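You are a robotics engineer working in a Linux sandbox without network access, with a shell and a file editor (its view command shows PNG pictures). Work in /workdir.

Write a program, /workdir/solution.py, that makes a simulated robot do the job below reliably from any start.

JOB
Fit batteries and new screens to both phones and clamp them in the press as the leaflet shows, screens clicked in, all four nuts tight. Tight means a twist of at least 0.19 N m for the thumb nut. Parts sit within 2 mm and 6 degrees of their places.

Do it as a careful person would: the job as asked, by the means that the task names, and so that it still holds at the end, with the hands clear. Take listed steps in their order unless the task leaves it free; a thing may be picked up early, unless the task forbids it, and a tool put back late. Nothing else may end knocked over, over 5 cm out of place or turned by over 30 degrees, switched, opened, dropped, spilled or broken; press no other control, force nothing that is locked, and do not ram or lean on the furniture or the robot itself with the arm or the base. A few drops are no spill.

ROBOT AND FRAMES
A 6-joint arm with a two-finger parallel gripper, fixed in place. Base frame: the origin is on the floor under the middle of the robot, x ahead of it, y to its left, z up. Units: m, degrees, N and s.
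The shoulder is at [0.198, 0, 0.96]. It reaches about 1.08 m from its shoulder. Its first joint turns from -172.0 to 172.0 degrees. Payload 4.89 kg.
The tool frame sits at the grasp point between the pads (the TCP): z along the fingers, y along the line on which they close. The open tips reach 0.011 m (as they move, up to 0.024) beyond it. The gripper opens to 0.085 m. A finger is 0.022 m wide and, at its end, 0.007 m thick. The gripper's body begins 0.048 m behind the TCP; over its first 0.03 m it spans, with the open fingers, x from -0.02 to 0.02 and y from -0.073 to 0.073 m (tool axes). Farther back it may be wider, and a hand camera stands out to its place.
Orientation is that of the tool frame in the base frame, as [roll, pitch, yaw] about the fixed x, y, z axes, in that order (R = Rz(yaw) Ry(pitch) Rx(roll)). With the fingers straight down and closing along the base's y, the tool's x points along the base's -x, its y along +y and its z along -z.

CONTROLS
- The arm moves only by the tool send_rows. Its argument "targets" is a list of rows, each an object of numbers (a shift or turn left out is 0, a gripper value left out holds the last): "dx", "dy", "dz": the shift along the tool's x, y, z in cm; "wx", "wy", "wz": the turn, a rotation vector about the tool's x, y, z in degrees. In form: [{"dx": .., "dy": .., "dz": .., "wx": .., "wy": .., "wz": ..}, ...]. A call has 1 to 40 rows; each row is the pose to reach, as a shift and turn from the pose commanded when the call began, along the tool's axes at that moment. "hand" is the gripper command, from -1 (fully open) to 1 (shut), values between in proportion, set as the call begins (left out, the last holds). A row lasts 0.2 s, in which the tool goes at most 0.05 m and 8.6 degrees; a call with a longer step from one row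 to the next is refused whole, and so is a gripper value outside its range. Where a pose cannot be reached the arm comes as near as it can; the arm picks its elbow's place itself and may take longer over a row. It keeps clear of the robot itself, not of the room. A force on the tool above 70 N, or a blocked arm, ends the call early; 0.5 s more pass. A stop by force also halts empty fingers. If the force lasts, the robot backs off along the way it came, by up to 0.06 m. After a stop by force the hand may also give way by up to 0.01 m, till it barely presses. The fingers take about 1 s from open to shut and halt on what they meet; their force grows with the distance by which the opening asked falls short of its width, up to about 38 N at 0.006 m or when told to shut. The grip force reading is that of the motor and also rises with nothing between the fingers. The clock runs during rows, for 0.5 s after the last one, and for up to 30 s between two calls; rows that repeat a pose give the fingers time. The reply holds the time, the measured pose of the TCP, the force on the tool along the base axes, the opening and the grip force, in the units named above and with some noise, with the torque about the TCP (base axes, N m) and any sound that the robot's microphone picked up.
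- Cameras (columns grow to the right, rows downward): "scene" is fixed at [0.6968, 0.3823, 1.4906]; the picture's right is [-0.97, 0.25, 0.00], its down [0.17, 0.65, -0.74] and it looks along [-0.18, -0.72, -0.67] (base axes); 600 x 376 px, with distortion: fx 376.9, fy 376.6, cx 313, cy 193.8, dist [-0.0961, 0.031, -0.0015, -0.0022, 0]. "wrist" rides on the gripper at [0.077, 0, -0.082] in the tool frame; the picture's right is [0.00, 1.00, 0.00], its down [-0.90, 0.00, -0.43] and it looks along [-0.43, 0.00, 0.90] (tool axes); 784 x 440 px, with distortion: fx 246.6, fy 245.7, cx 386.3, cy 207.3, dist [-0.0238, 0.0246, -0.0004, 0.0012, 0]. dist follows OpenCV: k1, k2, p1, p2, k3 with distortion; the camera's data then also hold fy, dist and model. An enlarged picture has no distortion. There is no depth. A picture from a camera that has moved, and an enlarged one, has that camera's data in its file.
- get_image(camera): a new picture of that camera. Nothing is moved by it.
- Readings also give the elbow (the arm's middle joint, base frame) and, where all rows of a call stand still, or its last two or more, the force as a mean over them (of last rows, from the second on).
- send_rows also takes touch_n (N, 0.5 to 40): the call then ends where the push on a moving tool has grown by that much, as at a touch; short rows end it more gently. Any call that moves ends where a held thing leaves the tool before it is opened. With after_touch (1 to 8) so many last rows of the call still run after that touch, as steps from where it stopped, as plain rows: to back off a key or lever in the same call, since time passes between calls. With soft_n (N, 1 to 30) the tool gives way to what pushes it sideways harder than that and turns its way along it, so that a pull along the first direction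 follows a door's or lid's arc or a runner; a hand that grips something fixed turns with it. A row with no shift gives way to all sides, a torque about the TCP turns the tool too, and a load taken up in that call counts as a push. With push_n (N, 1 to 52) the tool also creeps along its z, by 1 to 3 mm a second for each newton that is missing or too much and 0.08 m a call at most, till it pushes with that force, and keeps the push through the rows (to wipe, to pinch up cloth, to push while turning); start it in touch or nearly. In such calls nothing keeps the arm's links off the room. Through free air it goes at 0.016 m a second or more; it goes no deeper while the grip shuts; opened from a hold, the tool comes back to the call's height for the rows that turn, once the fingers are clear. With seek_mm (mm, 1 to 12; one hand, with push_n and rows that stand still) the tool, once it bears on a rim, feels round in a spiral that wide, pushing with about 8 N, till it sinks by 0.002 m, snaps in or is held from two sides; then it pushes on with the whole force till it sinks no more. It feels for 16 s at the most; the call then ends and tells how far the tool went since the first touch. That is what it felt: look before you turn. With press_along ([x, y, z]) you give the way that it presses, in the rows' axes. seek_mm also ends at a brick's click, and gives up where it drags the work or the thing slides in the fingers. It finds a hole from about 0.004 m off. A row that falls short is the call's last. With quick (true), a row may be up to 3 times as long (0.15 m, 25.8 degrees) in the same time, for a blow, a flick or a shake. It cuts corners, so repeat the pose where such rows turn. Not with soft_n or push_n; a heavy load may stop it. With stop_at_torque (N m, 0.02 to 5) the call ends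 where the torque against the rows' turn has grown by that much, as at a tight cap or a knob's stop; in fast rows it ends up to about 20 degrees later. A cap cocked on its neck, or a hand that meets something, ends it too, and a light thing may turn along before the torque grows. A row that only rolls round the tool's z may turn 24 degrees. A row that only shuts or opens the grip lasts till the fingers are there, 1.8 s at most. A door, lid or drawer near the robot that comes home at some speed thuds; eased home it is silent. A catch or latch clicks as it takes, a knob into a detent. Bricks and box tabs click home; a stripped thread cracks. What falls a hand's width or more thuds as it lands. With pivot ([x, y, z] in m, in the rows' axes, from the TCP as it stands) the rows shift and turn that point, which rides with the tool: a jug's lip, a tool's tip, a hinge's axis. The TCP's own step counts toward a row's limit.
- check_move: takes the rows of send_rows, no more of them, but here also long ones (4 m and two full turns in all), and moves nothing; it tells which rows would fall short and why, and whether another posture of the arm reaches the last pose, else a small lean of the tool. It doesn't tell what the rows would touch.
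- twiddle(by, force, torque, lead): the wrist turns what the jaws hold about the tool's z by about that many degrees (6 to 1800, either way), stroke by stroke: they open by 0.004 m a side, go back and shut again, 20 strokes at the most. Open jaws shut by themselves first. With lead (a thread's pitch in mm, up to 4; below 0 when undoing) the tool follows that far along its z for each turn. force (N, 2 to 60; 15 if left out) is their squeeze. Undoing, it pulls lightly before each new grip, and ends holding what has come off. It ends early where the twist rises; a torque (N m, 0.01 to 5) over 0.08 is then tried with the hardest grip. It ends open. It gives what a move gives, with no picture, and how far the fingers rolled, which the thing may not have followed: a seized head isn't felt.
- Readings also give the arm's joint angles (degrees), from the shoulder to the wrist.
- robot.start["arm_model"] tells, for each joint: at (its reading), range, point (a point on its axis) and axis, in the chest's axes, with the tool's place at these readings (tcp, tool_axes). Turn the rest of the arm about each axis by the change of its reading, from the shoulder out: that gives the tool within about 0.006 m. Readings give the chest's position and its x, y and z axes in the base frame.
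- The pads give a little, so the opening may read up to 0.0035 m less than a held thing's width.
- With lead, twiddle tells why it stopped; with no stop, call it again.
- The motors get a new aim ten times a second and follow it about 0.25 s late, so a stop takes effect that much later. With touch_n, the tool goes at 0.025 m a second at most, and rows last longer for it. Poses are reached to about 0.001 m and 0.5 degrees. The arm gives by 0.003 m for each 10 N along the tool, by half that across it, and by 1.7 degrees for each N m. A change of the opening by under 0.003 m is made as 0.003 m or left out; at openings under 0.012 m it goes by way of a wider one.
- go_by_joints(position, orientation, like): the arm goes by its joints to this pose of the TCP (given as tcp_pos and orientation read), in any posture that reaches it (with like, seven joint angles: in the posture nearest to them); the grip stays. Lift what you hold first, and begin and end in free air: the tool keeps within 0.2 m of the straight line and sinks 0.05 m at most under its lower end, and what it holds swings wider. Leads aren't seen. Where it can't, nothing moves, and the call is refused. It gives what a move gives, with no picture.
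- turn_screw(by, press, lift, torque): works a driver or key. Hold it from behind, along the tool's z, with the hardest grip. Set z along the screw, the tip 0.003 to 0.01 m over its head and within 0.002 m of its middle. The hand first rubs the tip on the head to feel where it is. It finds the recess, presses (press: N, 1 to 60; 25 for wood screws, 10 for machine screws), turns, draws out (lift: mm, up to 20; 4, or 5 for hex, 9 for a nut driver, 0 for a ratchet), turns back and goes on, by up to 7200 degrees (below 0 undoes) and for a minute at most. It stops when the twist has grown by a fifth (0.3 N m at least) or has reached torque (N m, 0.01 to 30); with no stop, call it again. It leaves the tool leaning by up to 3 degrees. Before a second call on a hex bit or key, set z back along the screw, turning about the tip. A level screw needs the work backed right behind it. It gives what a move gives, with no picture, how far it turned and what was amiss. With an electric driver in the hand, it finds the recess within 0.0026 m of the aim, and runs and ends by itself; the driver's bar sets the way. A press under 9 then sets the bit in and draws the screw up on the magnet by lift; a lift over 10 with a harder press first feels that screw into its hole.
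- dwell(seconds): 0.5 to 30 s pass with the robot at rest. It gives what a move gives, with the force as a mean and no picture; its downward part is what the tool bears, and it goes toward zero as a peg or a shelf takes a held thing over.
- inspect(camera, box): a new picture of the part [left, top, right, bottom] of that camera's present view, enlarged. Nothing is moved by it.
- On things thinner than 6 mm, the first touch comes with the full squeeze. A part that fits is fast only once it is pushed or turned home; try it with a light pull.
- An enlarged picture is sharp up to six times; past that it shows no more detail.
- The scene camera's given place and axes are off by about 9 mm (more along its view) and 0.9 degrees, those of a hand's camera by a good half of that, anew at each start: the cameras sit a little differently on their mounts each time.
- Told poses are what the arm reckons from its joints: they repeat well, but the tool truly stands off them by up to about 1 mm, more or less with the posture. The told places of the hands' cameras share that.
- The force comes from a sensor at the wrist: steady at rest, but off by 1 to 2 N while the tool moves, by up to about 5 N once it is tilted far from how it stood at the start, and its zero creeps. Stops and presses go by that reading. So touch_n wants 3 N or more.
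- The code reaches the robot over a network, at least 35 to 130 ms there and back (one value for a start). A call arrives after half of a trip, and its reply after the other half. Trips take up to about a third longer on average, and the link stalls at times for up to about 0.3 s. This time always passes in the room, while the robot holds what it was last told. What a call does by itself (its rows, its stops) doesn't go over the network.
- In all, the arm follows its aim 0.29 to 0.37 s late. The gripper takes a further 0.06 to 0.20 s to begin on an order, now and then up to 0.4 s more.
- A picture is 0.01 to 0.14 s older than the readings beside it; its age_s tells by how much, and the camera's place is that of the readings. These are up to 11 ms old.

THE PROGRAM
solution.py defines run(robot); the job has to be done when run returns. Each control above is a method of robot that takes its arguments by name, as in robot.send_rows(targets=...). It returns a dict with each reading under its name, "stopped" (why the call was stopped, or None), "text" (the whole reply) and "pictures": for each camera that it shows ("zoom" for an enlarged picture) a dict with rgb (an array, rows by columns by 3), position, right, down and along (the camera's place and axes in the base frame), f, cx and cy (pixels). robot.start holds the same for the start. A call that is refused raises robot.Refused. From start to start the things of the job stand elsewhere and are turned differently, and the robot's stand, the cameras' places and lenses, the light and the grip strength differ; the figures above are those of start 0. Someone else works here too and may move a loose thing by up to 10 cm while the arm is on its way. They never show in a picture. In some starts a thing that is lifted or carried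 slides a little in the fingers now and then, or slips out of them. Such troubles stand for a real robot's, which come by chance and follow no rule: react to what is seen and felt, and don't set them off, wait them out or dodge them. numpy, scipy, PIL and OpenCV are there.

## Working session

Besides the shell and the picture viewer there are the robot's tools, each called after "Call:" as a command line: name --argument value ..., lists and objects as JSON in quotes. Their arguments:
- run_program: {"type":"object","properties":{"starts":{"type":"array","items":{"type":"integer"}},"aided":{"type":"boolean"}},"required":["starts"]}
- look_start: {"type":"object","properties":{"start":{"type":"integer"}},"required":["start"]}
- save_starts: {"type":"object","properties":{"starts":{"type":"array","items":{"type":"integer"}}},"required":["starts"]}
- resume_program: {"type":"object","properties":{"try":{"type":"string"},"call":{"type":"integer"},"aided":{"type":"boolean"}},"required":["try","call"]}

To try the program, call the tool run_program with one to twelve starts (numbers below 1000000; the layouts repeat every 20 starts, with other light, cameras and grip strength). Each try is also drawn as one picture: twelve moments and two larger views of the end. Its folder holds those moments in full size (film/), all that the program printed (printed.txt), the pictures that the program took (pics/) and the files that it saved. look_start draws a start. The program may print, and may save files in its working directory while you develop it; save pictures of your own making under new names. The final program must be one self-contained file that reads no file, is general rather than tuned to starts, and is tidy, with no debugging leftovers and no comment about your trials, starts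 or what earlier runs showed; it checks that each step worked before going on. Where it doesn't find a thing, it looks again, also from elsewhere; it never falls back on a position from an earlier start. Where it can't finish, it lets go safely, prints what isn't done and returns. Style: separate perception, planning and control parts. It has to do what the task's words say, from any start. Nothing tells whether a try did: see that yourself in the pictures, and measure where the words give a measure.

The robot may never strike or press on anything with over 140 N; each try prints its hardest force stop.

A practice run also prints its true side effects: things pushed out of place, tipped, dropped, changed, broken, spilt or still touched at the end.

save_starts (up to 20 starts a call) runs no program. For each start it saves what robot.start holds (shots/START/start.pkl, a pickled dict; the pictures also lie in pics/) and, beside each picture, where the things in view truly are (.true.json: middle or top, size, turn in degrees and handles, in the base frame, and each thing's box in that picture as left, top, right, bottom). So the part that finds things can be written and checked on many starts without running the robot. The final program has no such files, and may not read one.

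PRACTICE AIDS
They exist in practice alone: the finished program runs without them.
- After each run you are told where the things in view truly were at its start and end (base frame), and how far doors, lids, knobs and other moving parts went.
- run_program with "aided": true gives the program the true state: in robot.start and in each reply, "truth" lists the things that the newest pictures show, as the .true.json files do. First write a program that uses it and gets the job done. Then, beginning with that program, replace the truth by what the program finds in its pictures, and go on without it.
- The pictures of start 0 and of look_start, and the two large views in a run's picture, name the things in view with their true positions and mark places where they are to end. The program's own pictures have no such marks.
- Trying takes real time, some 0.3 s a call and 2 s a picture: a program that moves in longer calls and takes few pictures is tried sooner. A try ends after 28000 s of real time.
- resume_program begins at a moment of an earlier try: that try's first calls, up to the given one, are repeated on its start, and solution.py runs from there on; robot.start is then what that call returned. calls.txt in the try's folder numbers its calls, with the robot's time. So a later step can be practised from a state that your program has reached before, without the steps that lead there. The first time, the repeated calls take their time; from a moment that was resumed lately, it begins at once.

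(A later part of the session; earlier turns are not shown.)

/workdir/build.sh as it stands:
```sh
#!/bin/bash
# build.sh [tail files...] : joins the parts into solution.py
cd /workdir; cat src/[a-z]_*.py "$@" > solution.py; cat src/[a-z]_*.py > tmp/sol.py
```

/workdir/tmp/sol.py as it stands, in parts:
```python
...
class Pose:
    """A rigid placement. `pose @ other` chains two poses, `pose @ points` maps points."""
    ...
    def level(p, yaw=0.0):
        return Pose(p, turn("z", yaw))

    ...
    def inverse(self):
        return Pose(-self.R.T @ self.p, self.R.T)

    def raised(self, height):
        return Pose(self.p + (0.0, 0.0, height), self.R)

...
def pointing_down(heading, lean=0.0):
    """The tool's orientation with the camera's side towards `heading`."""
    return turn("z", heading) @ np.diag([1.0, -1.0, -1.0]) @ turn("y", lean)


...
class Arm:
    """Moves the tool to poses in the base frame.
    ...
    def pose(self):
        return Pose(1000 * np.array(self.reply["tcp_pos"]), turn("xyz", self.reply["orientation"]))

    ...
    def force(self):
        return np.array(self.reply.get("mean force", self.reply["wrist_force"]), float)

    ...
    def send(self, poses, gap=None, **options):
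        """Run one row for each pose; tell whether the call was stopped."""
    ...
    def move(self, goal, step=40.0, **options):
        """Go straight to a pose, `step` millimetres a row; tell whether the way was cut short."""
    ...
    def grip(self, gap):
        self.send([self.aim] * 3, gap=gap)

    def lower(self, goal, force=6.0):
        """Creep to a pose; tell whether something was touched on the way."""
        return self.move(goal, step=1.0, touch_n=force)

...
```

```bash
cd /workdir && for d in runs/018*; do echo ${d: -2} $(grep 'heard' $d/trace.txt | sed 's/^ *\(#[0-9]*\) [0-9.]* \([a-z]*\).*heard: \([a-z, ]*\).*/\1:\2:\3/; s/ fingers.*//'); done; grep -E '^    #(49[89]|50[0-9]|51[0-9]|52[0-4]) ' runs/018_start20/trace.txt | sed 's/send //; s/  */ /g; s/.force.: 15.0, //; s/, .lead.: 1.0//' | cut -c1-130 | tail -16; sed -n '510,514p' runs/018_start20/calls.txt | cut -c1-200; cat > tmp/t4.py <<'E'
import cv2,glob
f=sorted(glob.glob('runs/018_start20/film/*')); print(f)
E
python tmp/t4.py
```

```text
20 #152:send:snap #186:send:snap #512:twid:pop
21
22 #152:send:snap #183:send:snap #532:twid:pop #557:send:snap stopped in row #558:send:pop #565:send:snap #568:twid:pop #571:send:snap stopped in row #572:send:pop
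23 #162:send:snap #192:send:snap
24 #154:send:snap #187:send:snap
25 #151:send:snap #185:send:snap
26 #153:send:snap #183:send:snap
27 #152:send:snap #186:send:snap
28 #166:send:snap #198:send:snap
29 #163:send:snap #198:send:snap
30 #165:send:snap #199:send:snap #575:twid:pop
31 #153:send:snap #187:send:snap
 #509 980.4 {} p[-51.8 77.7 71.7] F[ 0.3 -0.2 -0.1] T0.01 gap 0.0/38.2
 #510 981.5 {'hand': 0.12} p[-51.8 77.6 69.7] F[0.2 0.1 0.2] T0.03 gap 38.1/0.2
 #511 983.8 {'touch_n': 5.0} p[-51.9 77.9 53.6] F[ 0.7 -0.2 0.4] T0.05 gap 38.1/0.1
 #512 991.0 twid {'by': 357.59, 'torque': 0.06} p[-51.5 77.6 53.3] F[-0.1 0. 0.4] T0.07 gap 25.2/48.6 !! heard: pop fingers rolled
 #513 992.4 {} p[-51.1 77.6 75.8] F[0.7 0. 0.7] T0.04 gap 0.0/39.2 !! stopped in row 2: the held thing left the tool; the commande
 #514 993.5 {'hand': 0.99} p[-50.8 77.5 79.7] F[ 0.7 -0.3 0.1] T0.03 gap 0.0/40.2
 #515 998.2 {'hand': 0.99} p[-51.6 78.3 80.6] F[0.4 0. 0.1] T0.02 gap 0.0/39.5
 #516 999.4 {'hand': 0.99} p[-51.8 78.2 69.3] F[0.7 0.3 0.6] T0.04 gap 0.0/39.0
 #517 1001.9 {'touch_n': 4.0} p[-51.8 78. 63.3] F[0.5 0.1 1.4] T0.03 gap 0.0/39.1 !! stopped in row 9: touch
 #518 1003.0 {} p[-51.8 77.8 71.5] F[0.3 0.2 0. ] T0.03 gap 0.0/39.3
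 #519 1004.1 {'hand': 0.12} p[-51.5 77.8 79.9] F[ 0.3 -0.1 0.3] T0.01 gap 38.1/0.0
 #520 1005.9 {'hand': 0.12} p[-52.1 -77.9 79.5] F[0.7 0.6 0.1] T0.03 gap 38.1/0.0
 #521 1007.0 {'hand': 0.12} p[-52.1 -77.7 68.1] F[ 0. -0.2 0.7] T0.05 gap 38.1/0.0
 #522 1009.3 {'touch_n': 5.0} p[-52.1 -77.8 52.3] F[0.2 0.1 1.2] T0.05 gap 38.1/0.0
 #523 1019.9 twid {'by': 720.0, 'torque': 0.06} p[-52.4 -77.8 51.6] F[1.8 0.2 0.3] T0.13 gap 24.1/48.8 !! fingers rolled: 0.0 stro
 #524 1021.0 {} p[-52.3 -77.6 74. ] F[0.6 0.5 0.7] T0.03 gap 0.0/36.5 !! stopped in row 2: the held thing left the tool; the comma
510 981.5 s send_rows
511 983.8 s send_rows
512 991.0 s twiddle
513 992.4 s send_rows
514 993.5 s send_rows
['runs/018_start20/film/00_0s.png', 'runs/018_start20/film/01_41s.png', 'runs/018_start20/film/02_93s.png', 'runs/018_start20/film/03_132s.png', 'runs/018_start20/film/04_187s.png', 'runs/018_start20/film/05_291s.png', 'runs/018_start20/film/06_409s.png', 'runs/018_start20/film/07_683s.png', 'runs/018_start20/film/08_899s.png', 'runs/018_start20/film/09_1082s.png', 'runs/018_start20/film/10_1475s.png', 'runs/018_start20/film/11_1716s.png']
```

```bash
cd /workdir && cat > tmp/exp1.py <<'E'
np.set_printoptions(precision=2,suppress=True,linewidth=200)
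def run(robot):
    P=Pose.level((588.77,-461.19,753.01),-134.573); arm=Arm(robot); F=open('trace.txt','w')
    def say(*a): print(*a,file=F,flush=True)
    def st(tag=''):
        r=arm.reply; say(tag,(P.inverse()@arm.pose.p).round(1),'yaw',round(arm.pose.yaw),'j7',r['joint angles'][-1],'F',arm.force.round(1),'T',r['ft_torque'][2],f'gap {arm.gap:.1f}/{r["grip_force"]}',r.get('heard',''),r['stopped'] or '')
    def truth():
        t=robot.get_image(camera='scene')['truth']
        say([(x['name'][:9],x['foot_top_z'],x['tilt']) for x in t if -90<(P.inverse()@(1000*np.array(x['centre'])))[0]<-10 and abs((P.inverse()@(1000*np.array(x['centre'])))[1])<100])
    def tool(y,z,roll=0): return P@Pose((-52,y,z),pointing_down(270-roll))
    def stroke(y,z,a,b,step,gap=20):
        arm.move(tool(y,z,a),gap=36); arm.grip(gap); st('grip')
        for r in np.arange(a+step,b+step/2,step):
            arm.move(tool(y,z,r)); st(f'  {r}')
            if abs(arm.reply['ft_torque'][2])>0.2: break
        arm.grip(36)
    truth()
    for k in range(2): stroke(78,53,-60,60,15)
    truth()
    arm.move(tool(78,80)); arm.move(tool(-78,80)); arm.move(tool(-78,53))
    say('undo front')
    for k in range(3): stroke(-78,53,90,-90,-45,gap=10)
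    truth()
    arm.move(tool(-78,80)); arm.move(tool(78,80)); arm.move(tool(78,53))
    say('undo back')
    for k in range(3): stroke(78,53,90,-90,-90,gap=10)
    truth()
    arm.move(tool(78,80)); arm.move(tool(0,80),gap=0.5); arm.move(tool(0,52)); arm.lower(tool(0,40),4); st('touch')
    while arm.force[2]<50:
        arm.send([arm.aim.raised(-3)]*3); st('press')
    arm.move(tool(0,70),step=5); st('up'); truth()
E
./build.sh tmp/exp1.py
```

```text
(no output)
```

Call:
resume_program --try "018_start20" --call 511 --aided true

```text
start 20: the program ran to its end; ended at 1150 s after 83 calls; force stops 0; side effects: none; picture: runs/019_start20/film.png
truly, at the start (base frame, m): gold phone body middle [0.619, -0.244, 0.756], turned -133.0 degrees; slim battery middle [0.774, -0.284, 0.755], turned -133.0 degrees; silicone pad middle [0.74, -0.116, 0.755], turned -133.0 degrees; press plate middle [0.746, -0.365, 0.757], turned -133.0 degrees; washer middle [0.801, -0.226, 0.754], turned -133.0 degrees; washer middle [0.835, -0.19, 0.754], turned -133.0 degrees; blue phone body middle [0.32, -0.531, 0.756], turned -131.0 degrees; slim battery middle [0.375, -0.681, 0.755], turned -131.0 degrees; silicone pad middle [0.205, -0.664, 0.755], turned -131.0 degrees; press plate middle [0.453, -0.645, 0.757], turned -131.0 degrees; white screen middle [0.679, -0.18, 0.754], turned -133.0 degrees; thumb nut middle [0.912, -0.31, 0.752], turned 81.0 degrees; thumb nut middle [0.84, -0.059, 0.747], turned -150.0 degrees; black screen middle [0.263, -0.598, 0.754], turned -131.0 degrees; thumb nut middle [0.665, -0.599, 0.747], turned -140.0 degrees; thumb nut middle [0.44, -0.521, 0.747], turned -152.0 degrees
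truly, at the end (base frame, m): gold phone body middle [0.625, -0.425, 0.757], turned -135.0 degrees; silicone pad middle [0.625, -0.426, 0.765], turned -135.0 degrees; press plate middle [0.625, -0.425, 0.771], turned -135.0 degrees; blue phone body middle [0.551, -0.498, 0.757], turned -135.0 degrees; silicone pad middle [0.552, -0.498, 0.765], turned -135.0 degrees; press plate middle [0.552, -0.499, 0.771], turned -135.0 degrees; washer middle [0.496, -0.443, 0.776], turned -130.0 degrees; washer middle [0.607, -0.553, 0.776], turned -129.0 degrees; white screen middle [0.625, -0.425, 0.761], turned -135.0 degrees; thumb nut middle [0.496, -0.443, 0.791], turned 80.0 degrees; thumb nut middle [0.607, -0.553, 0.791], turned -158.0 degrees; black screen middle [0.551, -0.498, 0.761], turned -135.0 degrees; thumb nut middle [0.68, -0.479, 0.786], turned -112.0 degrees; thumb nut middle [0.57, -0.369, 0.785], turned 68.0 degrees; parts board middle [0.748, -0.246, 0.746], turned -133.0 degrees; leaflet middle [0.769, -0.707, 0.873], turned -133.0 degrees
```

```bash
cd /workdir; cat $(ls -d runs/* | tail -1)/trace.txt | cut -c1-260
```

```text
[('gold phon', [0.754, 0.761], 0), ('slim batt', [0.755, 0.76], 0), ('silicone ', [0.762, 0.767], 0), ('press pla', [0.767, 0.776], 0), ('washer', [0.775, 0.777], 0), ('white scr', [0.76, 0.762], 0), ('thumb nut', [0.778, 0.793], 0), ('thumb nut', [0.777, 0.79
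grip [-51.9  78.6  53.5] yaw -165 j7 -62.7 F [ 0.2 -0.6  0.6] T 0.04 gap 24.1/23.1  
  -45.0 [-51.8  78.8  53.4] yaw -180 j7 -48.0 F [ 3.5 -2.7  0.5] T 0.07 gap 24.1/23.5  
  -30.0 [-51.7  78.8  53.3] yaw 165 j7 -32.8 F [ 2.7 -4.6  0. ] T 0.05 gap 24.1/23.8  
  -15.0 [-51.5  78.9  53.2] yaw 150 j7 -17.9 F [ 1.6 -4.4  0.2] T 0.06 gap 24.1/23.3  
  0.0 [-51.3  79.   53.2] yaw 135 j7 -2.7 F [ 2.2 -4.2  0. ] T 0.06 gap 24.1/23.4  
  15.0 [-51.1  79.   53.4] yaw 121 j7 12.0 F [ 2.  -3.8  0.2] T 0.05 gap 24.1/23.2  
  30.0 [-50.8  78.8  53.3] yaw 105 j7 27.0 F [ 1.  -5.4 -0.1] T 0.05 gap 24.1/23.6  
  45.0 [-50.7  78.7  53.3] yaw 90 j7 42.2 F [-2.5 -3.6  0.1] T 0.05 gap 24.1/23.0  
  60.0 [-50.3  78.5  53.1] yaw 75 j7 57.0 F [-2.4 -3.9  0.3] T 0.07 gap 24.1/22.9  
grip [-52.   78.6  53. ] yaw -164 j7 -62.9 F [ 0.  -1.8  0.5] T 0.07 gap 25.5/28.3  
  -45.0 [-51.9  78.8  53. ] yaw -180 j7 -47.9 F [-0.8 -3.   0.6] T 0.04 gap 25.5/28.6 pop 
  -30.0 [-51.5  78.7  53.1] yaw 166 j7 -33.0 F [-1.1 -3.2  0.5] T 0.06 gap 25.5/27.6  
  -15.0 [-51.3  78.8  53.1] yaw 150 j7 -18.0 F [-0.9 -2.7  0.8] T 0.07 gap 25.5/28.1  
  0.0 [-51.2  78.8  53. ] yaw 136 j7 -3.1 F [-1.5 -2.7  0.6] T 0.07 gap 25.5/28.6  
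  15.0 [-51.   78.7  53. ] yaw 121 j7 11.8 F [-1.5 -2.9  0.6] T 0.07 gap 25.5/28.3  
  30.0 [-50.8  78.4  53. ] yaw 106 j7 26.7 F [-1.6 -2.2  0.7] T 0.07 gap 25.5/28.3  
  45.0 [-50.8  78.3  52.9] yaw 90 j7 41.9 F [-1.9 -4.8  0.5] T 0.08 gap 25.5/27.7  
  60.0 [-50.8  78.2  52.8] yaw 76 j7 56.9 F [-1.7 -4.2  0.5] T 0.1 gap 25.5/28.3  
[('gold phon', [0.754, 0.761], 0), ('slim batt', [0.755, 0.76], 0), ('silicone ', [0.762, 0.767], 0), ('press pla', [0.767, 0.775], 0), ('washer', [0.775, 0.777], 0), ('white scr', [0.76, 0.762], 0), ('thumb nut', [0.777, 0.792], 0), ('thumb nut', [0.777, 0.79
undo front
grip [-52.2 -77.8  53.4] yaw 46 j7 86.2 F [-0.3  0.5  0.9] T 0.17 gap 24.8/48.4  
  45.0 [-52.2 -77.6  53.5] yaw 90 j7 41.6 F [ 0.8 -0.1  0.5] T 0.0 gap 24.1/48.8  
  0.0 [-52.4 -77.5  53.6] yaw 135 j7 -3.6 F [0.6 0.2 1. ] T 0.04 gap 24.1/48.9  
  -45.0 [-52.5 -77.6  53.7] yaw -180 j7 -48.6 F [0.2 0.  3.2] T 0.0 gap 24.1/49.1  
  -90.0 [-52.6 -78.1  53.8] yaw -134 j7 -93.7 F [0.5 0.5 3. ] T 0.0 gap 24.1/48.7  
grip [-52.6 -77.9  53.1] yaw 45 j7 86.6 F [ 1.7 -0.5  0.6] T 0.03 gap 24.1/49.5  
  45.0 [-52.6 -78.1  53.2] yaw 90 j7 41.7 F [0.3 0.1 0.3] T 0.01 gap 24.1/48.9  
  0.0 [-52.3 -78.3  53.3] yaw 135 j7 -3.5 F [0.9 0.5 0.4] T 0.03 gap 24.1/48.9  
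  -45.0 [-52.  -78.3  53.4] yaw -179 j7 -48.7 F [ 0.1 -0.1  0.5] T 0.0 gap 24.1/48.6  
  -90.0 [-52.  -78.3  53.5] yaw -135 j7 -93.6 F [ 0.7 -0.1  0.1] T 0.03 gap 24.1/48.6  
grip [-52.5 -77.8  53.7] yaw -53 j7 -175.4 F [-1.4 -1.3  0.6] T 0.05 gap 25.2/48.5  
  45.0 [-52.6 -78.3  53.7] yaw -53 j7 -175.3 F [-3.2 -3.3  0.6] T 0.05 gap 24.1/48.7  
  0.0 [-52.4 -78.   53.2] yaw 136 j7 -3.9 F [-5.3 -0.4  2.8] T 0.06 gap 24.1/48.5  
  -45.0 [-52.6 -78.1  53.3] yaw -180 j7 -48.2 F [-4.1  0.1  3.2] T 0.01 gap 24.1/48.3  
  -90.0 [-52.7 -78.1  53.4] yaw -135 j7 -93.3 F [-3.8 -0.1  3.2] T 0.01 gap 24.1/48.5  
[('gold phon', [0.754, 0.761], 0), ('slim batt', [0.755, 0.76], 0), ('silicone ', [0.762, 0.767], 0), ('press pla', [0.767, 0.775], 0), ('washer', [0.775, 0.777], 0), ('white scr', [0.76, 0.762], 0), ('thumb nut', [0.777, 0.792], 0), ('thumb nut', [0.778, 0.79
undo back
grip [-53.   77.9  53.5] yaw 45 j7 87.0 F [0.9 0.2 0.4] T 0.03 gap 24.1/48.8  
  0.0 [-51.1  76.6  53.4] yaw 135 j7 -2.9 F [-6.8  1.9  3. ] T 0.02 gap 24.1/48.5  
  -90.0 [-50.1  78.   53.9] yaw -135 j7 -92.8 F [-3.9 -1.8  2.8] T 0.01 gap 24.1/48.7  
grip [-52.3  78.   52.6] yaw 45 j7 87.3 F [1.  0.3 0.3] T 0.05 gap 24.1/49.0  
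  0.0 [-51.3  76.8  52.9] yaw 135 j7 -3.0 F [-4.  -0.6  0.6] T 0.01 gap 24.1/48.8  
  -90.0 [-50.1  77.8  53.2] yaw -134 j7 -93.1 F [-3.3 -2.6  1.3] T 0.02 gap 24.1/49.1  
grip [-51.3  78.1  53.2] yaw -52 j7 -175.5 F [-2.8 -1.9  0.8] T 0.07 gap 24.1/48.6  
  0.0 [-51.3  78.1  52.8] yaw 135 j7 -2.8 F [-0.1 -2.   0. ] T 0.07 gap 24.1/48.7  
  -90.0 [-51.3  78.   53. ] yaw -135 j7 -92.8 F [-1.1 -2.7  0.6] T 0.02 gap 24.1/48.4  
[('gold phon', [0.754, 0.761], 0), ('slim batt', [0.755, 0.76], 0), ('silicone ', [0.762, 0.767], 0), ('press pla', [0.767, 0.775], 0), ('washer', [0.775, 0.777], 0), ('white scr', [0.76, 0.762], 0), ('thumb nut', [0.778, 0.793], 0), ('thumb nut', [0.778, 0.79
touch [-52.2   0.1  45.9] yaw 135 j7 -2.8 F [1.3 0.1 1.4] T 0.05 gap 0.0/38.5  stopped in row 10: the force on the tool changed by as much as was asked; the commanded pose now lies on the row's line, as far along as the tool got
press [-52.2   0.3  45.7] yaw 135 j7 -2.8 F [0.5 0.9 6.5] T 0.04 gap 0.0/38.9  
press [-52.1   0.8  45.5] yaw 135 j7 -2.8 F [-0.3  1.8 12.6] T 0.05 gap 0.0/38.5  
press [-52.1   0.7  45.4] yaw 135 j7 -2.9 F [ 0.3  2.  18.6] T 0.04 gap 0.0/39.4  
press [-52.    0.9  45.5] yaw 135 j7 -2.9 F [-0.8  3.2 24.6] T 0.03 gap 0.0/38.8  
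press [-52.    0.9  45.4] yaw 135 j7 -2.9 F [-1.7  4.2 29.2] T 0.04 gap 0.0/38.8  
press [-52.    0.9  45.4] yaw 135 j7 -2.8 F [-3.   5.5 35.6] T 0.03 gap 0.0/38.9 snap 
press [-52.    0.9  45.3] yaw 135 j7 -2.8 F [-4.2  6.7 41.7] T 0.03 gap 0.0/38.8  
press [-51.9   0.8  45.3] yaw 135 j7 -2.9 F [-5.3  8.  47.9] T 0.01 gap 0.0/38.8  
press [-51.9   0.8  45.2] yaw 135 j7 -2.8 F [-6.6  9.3 54.1] T 0.03 gap 0.0/39.1  
up [-52.    0.1  70. ] yaw 135 j7 -2.9 F [ 0.7  0.5 -0.3] T 0.04 gap 0.0/38.4  
[('gold phon', [0.754, 0.761], 0), ('slim batt', [0.755, 0.76], 0), ('silicone ', [0.762, 0.767], 0), ('press pla', [0.767, 0.775], 0), ('washer', [0.775, 0.777], 0), ('white scr', [0.76, 0.762], 0), ('thumb nut', [0.778, 0.793], 0), ('thumb nut', [0.778, 0.79
```

```bash
cd /workdir && ls && wc -l src/*.py && cat build.sh && cat src/a_geometry.py src/b_models.py
```

```text
build.sh
mont.py
pics
runs
shots
solution.py
src
start0
tmp
   89 src/a_geometry.py
  191 src/b_models.py
  315 src/c_perception.py
  127 src/d_planning.py
  101 src/e_control.py
  338 src/f_job.py
 1161 total
#!/bin/bash
# build.sh [tail files...] : joins the parts into solution.py
cd /workdir; cat src/[a-z]_*.py "$@" > solution.py; cat src/[a-z]_*.py > tmp/sol.py
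"""Fit batteries and new screens to two phones and clamp them in the screen press.

Lengths are in millimetres and angles in degrees, except in the calls to the robot.
The frame of a part has its origin in the middle of the underside, x across, y towards the
phone's top end and z up. The frame of the press lies in the middle of its upper face, with
the gold bay at -x.
"""
from dataclasses import dataclass
from itertools import product
from typing import Callable

import cv2
import numpy as np
from scipy.ndimage import gaussian_filter1d
from scipy.optimize import least_squares
from scipy.spatial.transform import Rotation


class Trouble(Exception):
    """A step could not be done."""


# ======================================================================================
# Geometry
# ======================================================================================

def turn(axis, angle):
    return Rotation.from_euler(axis, angle, degrees=True).as_matrix()


def wrap(angle):
    return (angle + 180.0) % 360.0 - 180.0


def length(vector):
    return float(np.linalg.norm(vector))


class Pose:
    """A rigid placement. `pose @ other` chains two poses, `pose @ points` maps points."""

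    def __init__(self, p=(0.0, 0.0, 0.0), R=np.eye(3)):
        self.p, self.R = np.array(p, float), np.array(R, float)

    @staticmethod
    def level(p, yaw=0.0):
        return Pose(p, turn("z", yaw))

    @staticmethod
    def from_twist(twist):
        """From a shift and a rotation vector."""
        return Pose(twist[:3], cv2.Rodrigues(np.radians(np.array(twist[3:6], float)))[0])

    def twist(self):
        return np.r_[self.p, Rotation.from_matrix(self.R).as_rotvec(degrees=True)]

    def __matmul__(self, other):
        if isinstance(other, Pose):
            return Pose(self.p + self.R @ other.p, self.R @ other.R)
        return np.asarray(other, float) @ self.R.T + self.p

    def inverse(self):
        return Pose(-self.R.T @ self.p, self.R.T)

    def raised(self, height):
        return Pose(self.p + (0.0, 0.0, height), self.R)

    def at_height(self, z):
        return self.raised(z - self.p[2])

    @property
    def yaw(self):
        return float(np.degrees(np.arctan2(self.R[1, 0], self.R[0, 0])))

    @property
    def tilt(self):
        """The angle between the z axis and the vertical line."""
        return float(np.degrees(np.arccos(min(1.0, abs(self.R[2, 2])))))


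def pointing_down(heading, lean=0.0):
    """The tool's orientation with the camera's side towards `heading`."""
    return turn("z", heading) @ np.diag([1.0, -1.0, -1.0]) @ turn("y", lean)


def box_corners(xs, ys, zs):
    return np.array([(x, y, z) for x in xs for y in ys for z in zs], float)


# ======================================================================================
# What the gripper, the press and the parts are like
# ======================================================================================

BENCH_HEIGHT = 750.0    # a first guess only: the height of the press is measured
FULL_GAP = 85.3


def tip_reach(gap):
    """How far the fingertips stand out beyond the TCP."""
    return float(np.interp(gap, [0, 17.1, 25.2, 34.5, 42.3, 51.3, 59.2, 68.4, FULL_GAP],
                           [24.1, 24.2, 23.8, 23.0, 22.1, 20.6, 19.0, 16.8, 11.0]))


def finger_hulls(gap):
    """Convex bodies in the tool's frame that enclose the fingers and their links."""
    inner, tip = gap / 2, tip_reach(gap)
    pad = box_corners((-12, 12), (inner - 0.5, inner + 9), (tip - 39, tip + 1))
    back = np.r_[box_corners((-9, 9), (inner + 5, inner + 11), [tip - 10]),
                 box_corners((-15, 15), (inner + 2, inner + 26), [tip - 42])]
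    links = np.r_[box_corners((-21, 21), (inner + 1, inner + 32), [tip - 36]), box_corners((-21, 21), (4, 75), [-75])]
    palm = box_corners((-40, 40), (-40, 40), (-75, -62))
    return [hull * (1, side, 1) for hull in (pad, back, links) for side in (-1, 1)] + [palm]


def hand_spheres(gap):
    """Rows of x, y, z and radius in the tool's frame that enclose the hand, its camera and the wrist."""
    inner, tip = gap / 2, tip_reach(gap)
    finger = [(x, inner + y, tip - z, 0) for x in (-11, 0, 11) for y in (0, 7) for z in (0, 10, 20)]
    finger += [(0, inner + 5, tip - 27, 12), (0, inner + 14, tip - 46, 18), (0, gap / 4 + 31, -62, 21)]
    body = [(0, 0, -100, 45), (0, 0, -145, 48), (0, 0, -195, 50), (0, 0, -241, 62), (77, 0, -92, 30)]
    return np.r_[finger, np.multiply(finger, (1, -1, 1, 1)), body]


@dataclass(frozen=True)
class Edges:
    """Points along the edges of a shape."""
    points: np.ndarray
    normals: np.ndarray     # level, and pointing off the face that the edge bounds
    walls: np.ndarray       # the height of the wall that drops from each point
    tints: np.ndarray       # the colour that fades across the edge; zero where any change counts

    def __add__(self, other):
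        return Edges(*(np.concatenate(pair) for pair in zip(vars(self).values(), vars(other).values())))


ANY, LIGHT, DARK = (0, 0, 0), (0.33, 0.33, 0.33), (-0.33, -0.33, -0.33)
YELLOW, BLUE, RED = (0.5, 0.2, -0.7), (-0.7, 0, 0.7), (0.7, -0.7, 0)


def edges_of(points, normals, tint, wall):
    return Edges(np.array(points, float), np.array(normals, float), np.full(len(points), wall),
                 np.tile(np.array(tint, float), (len(points), 1)))


def outline(width, extent, radius, centre, tint, wall=0.0):
    """The edge of a rectangle with rounded corners, with as many points on each side."""
    points, normals = [], []
    for quarter in range(4):
        out, side = (width / 2, extent / 2) if quarter % 2 == 0 else (extent / 2, width / 2)
        straight = [(out, y, 0) for y in np.linspace(radius - side, side - radius, 41)[1::2]]
        arc = [turn("z", angle)[:, 0] for angle in (22.5, 45, 67.5) if radius > 2]
        corner = [(out - radius, side - radius, 0) + radius * normal for normal in arc]
        points += [turn("z", 90 * quarter) @ point + centre for point in straight + corner]
        normals += [turn("z", 90 * quarter) @ normal for normal in [(1, 0, 0)] * len(straight) + arc]
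    return edges_of(points, normals, tint, wall)


def ring(diameter, centre, count=24):
    return np.array([turn("z", 360 * k / count)[:, 0] for k in range(count)]) * diameter / 2 + centre


def disc(diameter, height, tint, wall):
    return edges_of(ring(diameter, (0, 0, height), 42), ring(2, 0, 42), tint, wall)


def hole(diameter, centre, tint, wall=0.0):
    return edges_of(ring(diameter, centre), -ring(2, 0), tint, wall)


def slab(size, radius, tint):
    return outline(size[0], size[1], radius, (0, 0, size[2]), tint, wall=size[2])


def patch(xs, ys, z, count=5):
    """Points spread over a rectangle."""
    return box_corners(np.linspace(*xs, count), np.linspace(*ys, count), [z])


BAY_OFFSET, STUD_OFFSET, STUD_HEIGHT = 52.0, 78.0, 33.5
PRESS_SIZE, THREAD_PITCH = (215.0, 199.0), 1.0
RIB_LEVEL, BOARD_LEVEL, MAT_LEVEL = -1.0, -9.0, -14.0       # what parts rest on, from the press's upper face
BENCH_END, BENCH_BACK, NEIGHBOUR = 630.0, 440.0, (-570.0, 50.0)     # walls, and the corner of the next workplace
LEAFLET_WIDTH, LEAFLET_HEIGHT, LEAFLET_SLOPE = 420.0, 297.0, 60.0
LEAFLET = outline(LEAFLET_WIDTH, LEAFLET_HEIGHT, 0, (0, LEAFLET_HEIGHT / 2, 0), LIGHT)
LABELS = outline(44, 100, 4, (-BAY_OFFSET, 0, 0), YELLOW) + outline(44, 100, 4, (BAY_OFFSET, 0, 0), BLUE)


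# Each of these tests takes a function that gives the colours at points in the part's frame.

def balance(colours, first, second):
    """How far one channel outweighs another, from -1 to 1."""
    return float(np.median((colours[:, first] - colours[:, second]) / (colours[:, first] + colours[:, second] + 10)))


def brightness(colours):
    return float(np.median(colours.mean(axis=1))) + 5


def is_grey(colours):
    return max(abs(balance(colours, 0, 2)), abs(balance(colours, 0, 1))) < 0.17


def body_test(warm):
    def test(colours_at):
        floor = colours_at(patch((-22, 22), (-40, 25), 1))
        rim = balance(colours_at(outline(56.4, 122.4, 7.2, (0, 0, 7), ANY).points), 0, 2) - balance(floor, 0, 2)
        board = colours_at(np.r_[patch((-20, 20), (34.5, 37), 4), patch((8, 20), (36, 43), 4)])
        return (rim if warm else -rim) > 0.06 and balance(board, 1, 0) - balance(floor, 1, 0) > 0.04
    return test


def screen_test(white):
    def test(colours_at):
        display = np.percentile(colours_at(patch((-20, 20), (-45, 40), 2, 7)).mean(axis=1), 25) + 5
        bezel = brightness(colours_at(patch((-20, 20), (50, 52), 2)))
        slot = brightness(colours_at(patch((-5, 5), (54.8, 55.2), 2)))
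        sides = brightness(colours_at(outline(54.5, 114, 0, (0, 0, 2), ANY).points))
        if white:
            return min(bezel, sides) > 2.2 * display and slot < 1.15 * bezel
        return display < 70 and sides < 2.2 * display and slot > 1.35 * bezel
    return test


def battery_test(colours_at):
    ends = [(colours_at(patch((-11, 11), (25.5 * end, 28.5 * end), 4, 12)),
             colours_at(patch((-13, 13), (31.5 * end, 33 * end), 4))) for end in (-1, 1)]
    return all(letters.mean() + 5 > 1.06 * brightness(blank) and is_grey(blank) for letters, blank in ends)


def pad_test(colours_at):
    return balance(colours_at(patch((-22, 22), (-52, 52), 5)), 0, 1) > 0.3


def plate_test(colours_at):
    face = colours_at(patch((-22, 22), (-60, 60), 8))
    return is_grey(face) and brightness(face) > 80


def washer_test(colours_at):
    face = colours_at(ring(12.5, (0, 0, 2)))
    roughness = np.median(abs(np.diff(face.mean(axis=1), append=face[0].mean())))
    return is_grey(face) and roughness < 0.05 * brightness(face)


def nut_test(colours_at):
    face = colours_at(ring(17, (0, 0, 15)))
    return balance(face, 0, 2) > 0.08 and balance(face, 1, 2) > 0.08 and -0.05 < balance(face, 0, 1) < 0.25


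@dataclass(frozen=True, eq=False)
class Part:
    name: str
    size: tuple             # width between the fingers, length and height
    edges: Edges
    test: Callable          # tells the part, and which way round it lies, by its colours
    symmetry: int           # the turn after which it is the same again; 0 for a round part
    tips: float             # the height of the fingertips over its underside in a grasp
    squeeze: float = 4.0    # by how much the opening asked falls short of its width

    def corners(self, margin=0.0):
        x, y = self.size[0] / 2 + margin, self.size[1] / 2 + margin
        return box_corners((-x, x), (-y, y), (0, self.size[2]))


BODY_SIZE, SCREEN_SIZE, BATTERY_SIZE = (58, 124, 7), (58, 124, 2), (34, 72, 4)
PAD_SIZE, PLATE_SIZE = (54, 118, 5), (56, 180, 8)
GOLD_BODY = Part("gold phone body", BODY_SIZE, slab(BODY_SIZE, 8, YELLOW), body_test(True), 360, 1.5)
BLUE_BODY = Part("blue phone body", BODY_SIZE, slab(BODY_SIZE, 8, BLUE), body_test(False), 360, 1.5)
BATTERY = Part("battery", BATTERY_SIZE, slab(BATTERY_SIZE, 1, ANY), battery_test, 180, 0.7)
WHITE_SCREEN = Part("white screen", SCREEN_SIZE, slab(SCREEN_SIZE, 8, ANY) + outline(51, 101.6, 0, (0, -2.5, 2), DARK),
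                    screen_test(True), 360, -0.6)
BLACK_SCREEN = Part("black screen", SCREEN_SIZE, slab(SCREEN_SIZE, 8, ANY), screen_test(False), 360, -0.6)
PAD = Part("pad", PAD_SIZE, slab(PAD_SIZE, 6, RED), pad_test, 180, 0.7)
PLATE = Part("plate", PLATE_SIZE, slab(PLATE_SIZE, 6.5, ANY) + hole(7, (0, STUD_OFFSET, 8), ANY)
             + hole(7, (0, -STUD_OFFSET, 8), ANY), plate_test, 180, 0.5, squeeze=8.0)
WASHER = Part("washer", (18, 18, 2), disc(18, 2, ANY, 2) + hole(6.8, (0, 0, 2), ANY, 2), washer_test, 0, -2.5)
NUT = Part("nut", (25.6, 25.6, 15), disc(25.6, 15, ANY, 11) + hole(6.6, (0, 0, 15), LIGHT), nut_test, 0, 6.0)
PARTS = (GOLD_BODY, BLUE_BODY, BATTERY, WHITE_SCREEN, BLACK_SCREEN, PAD, PLATE, WASHER, NUT)
```

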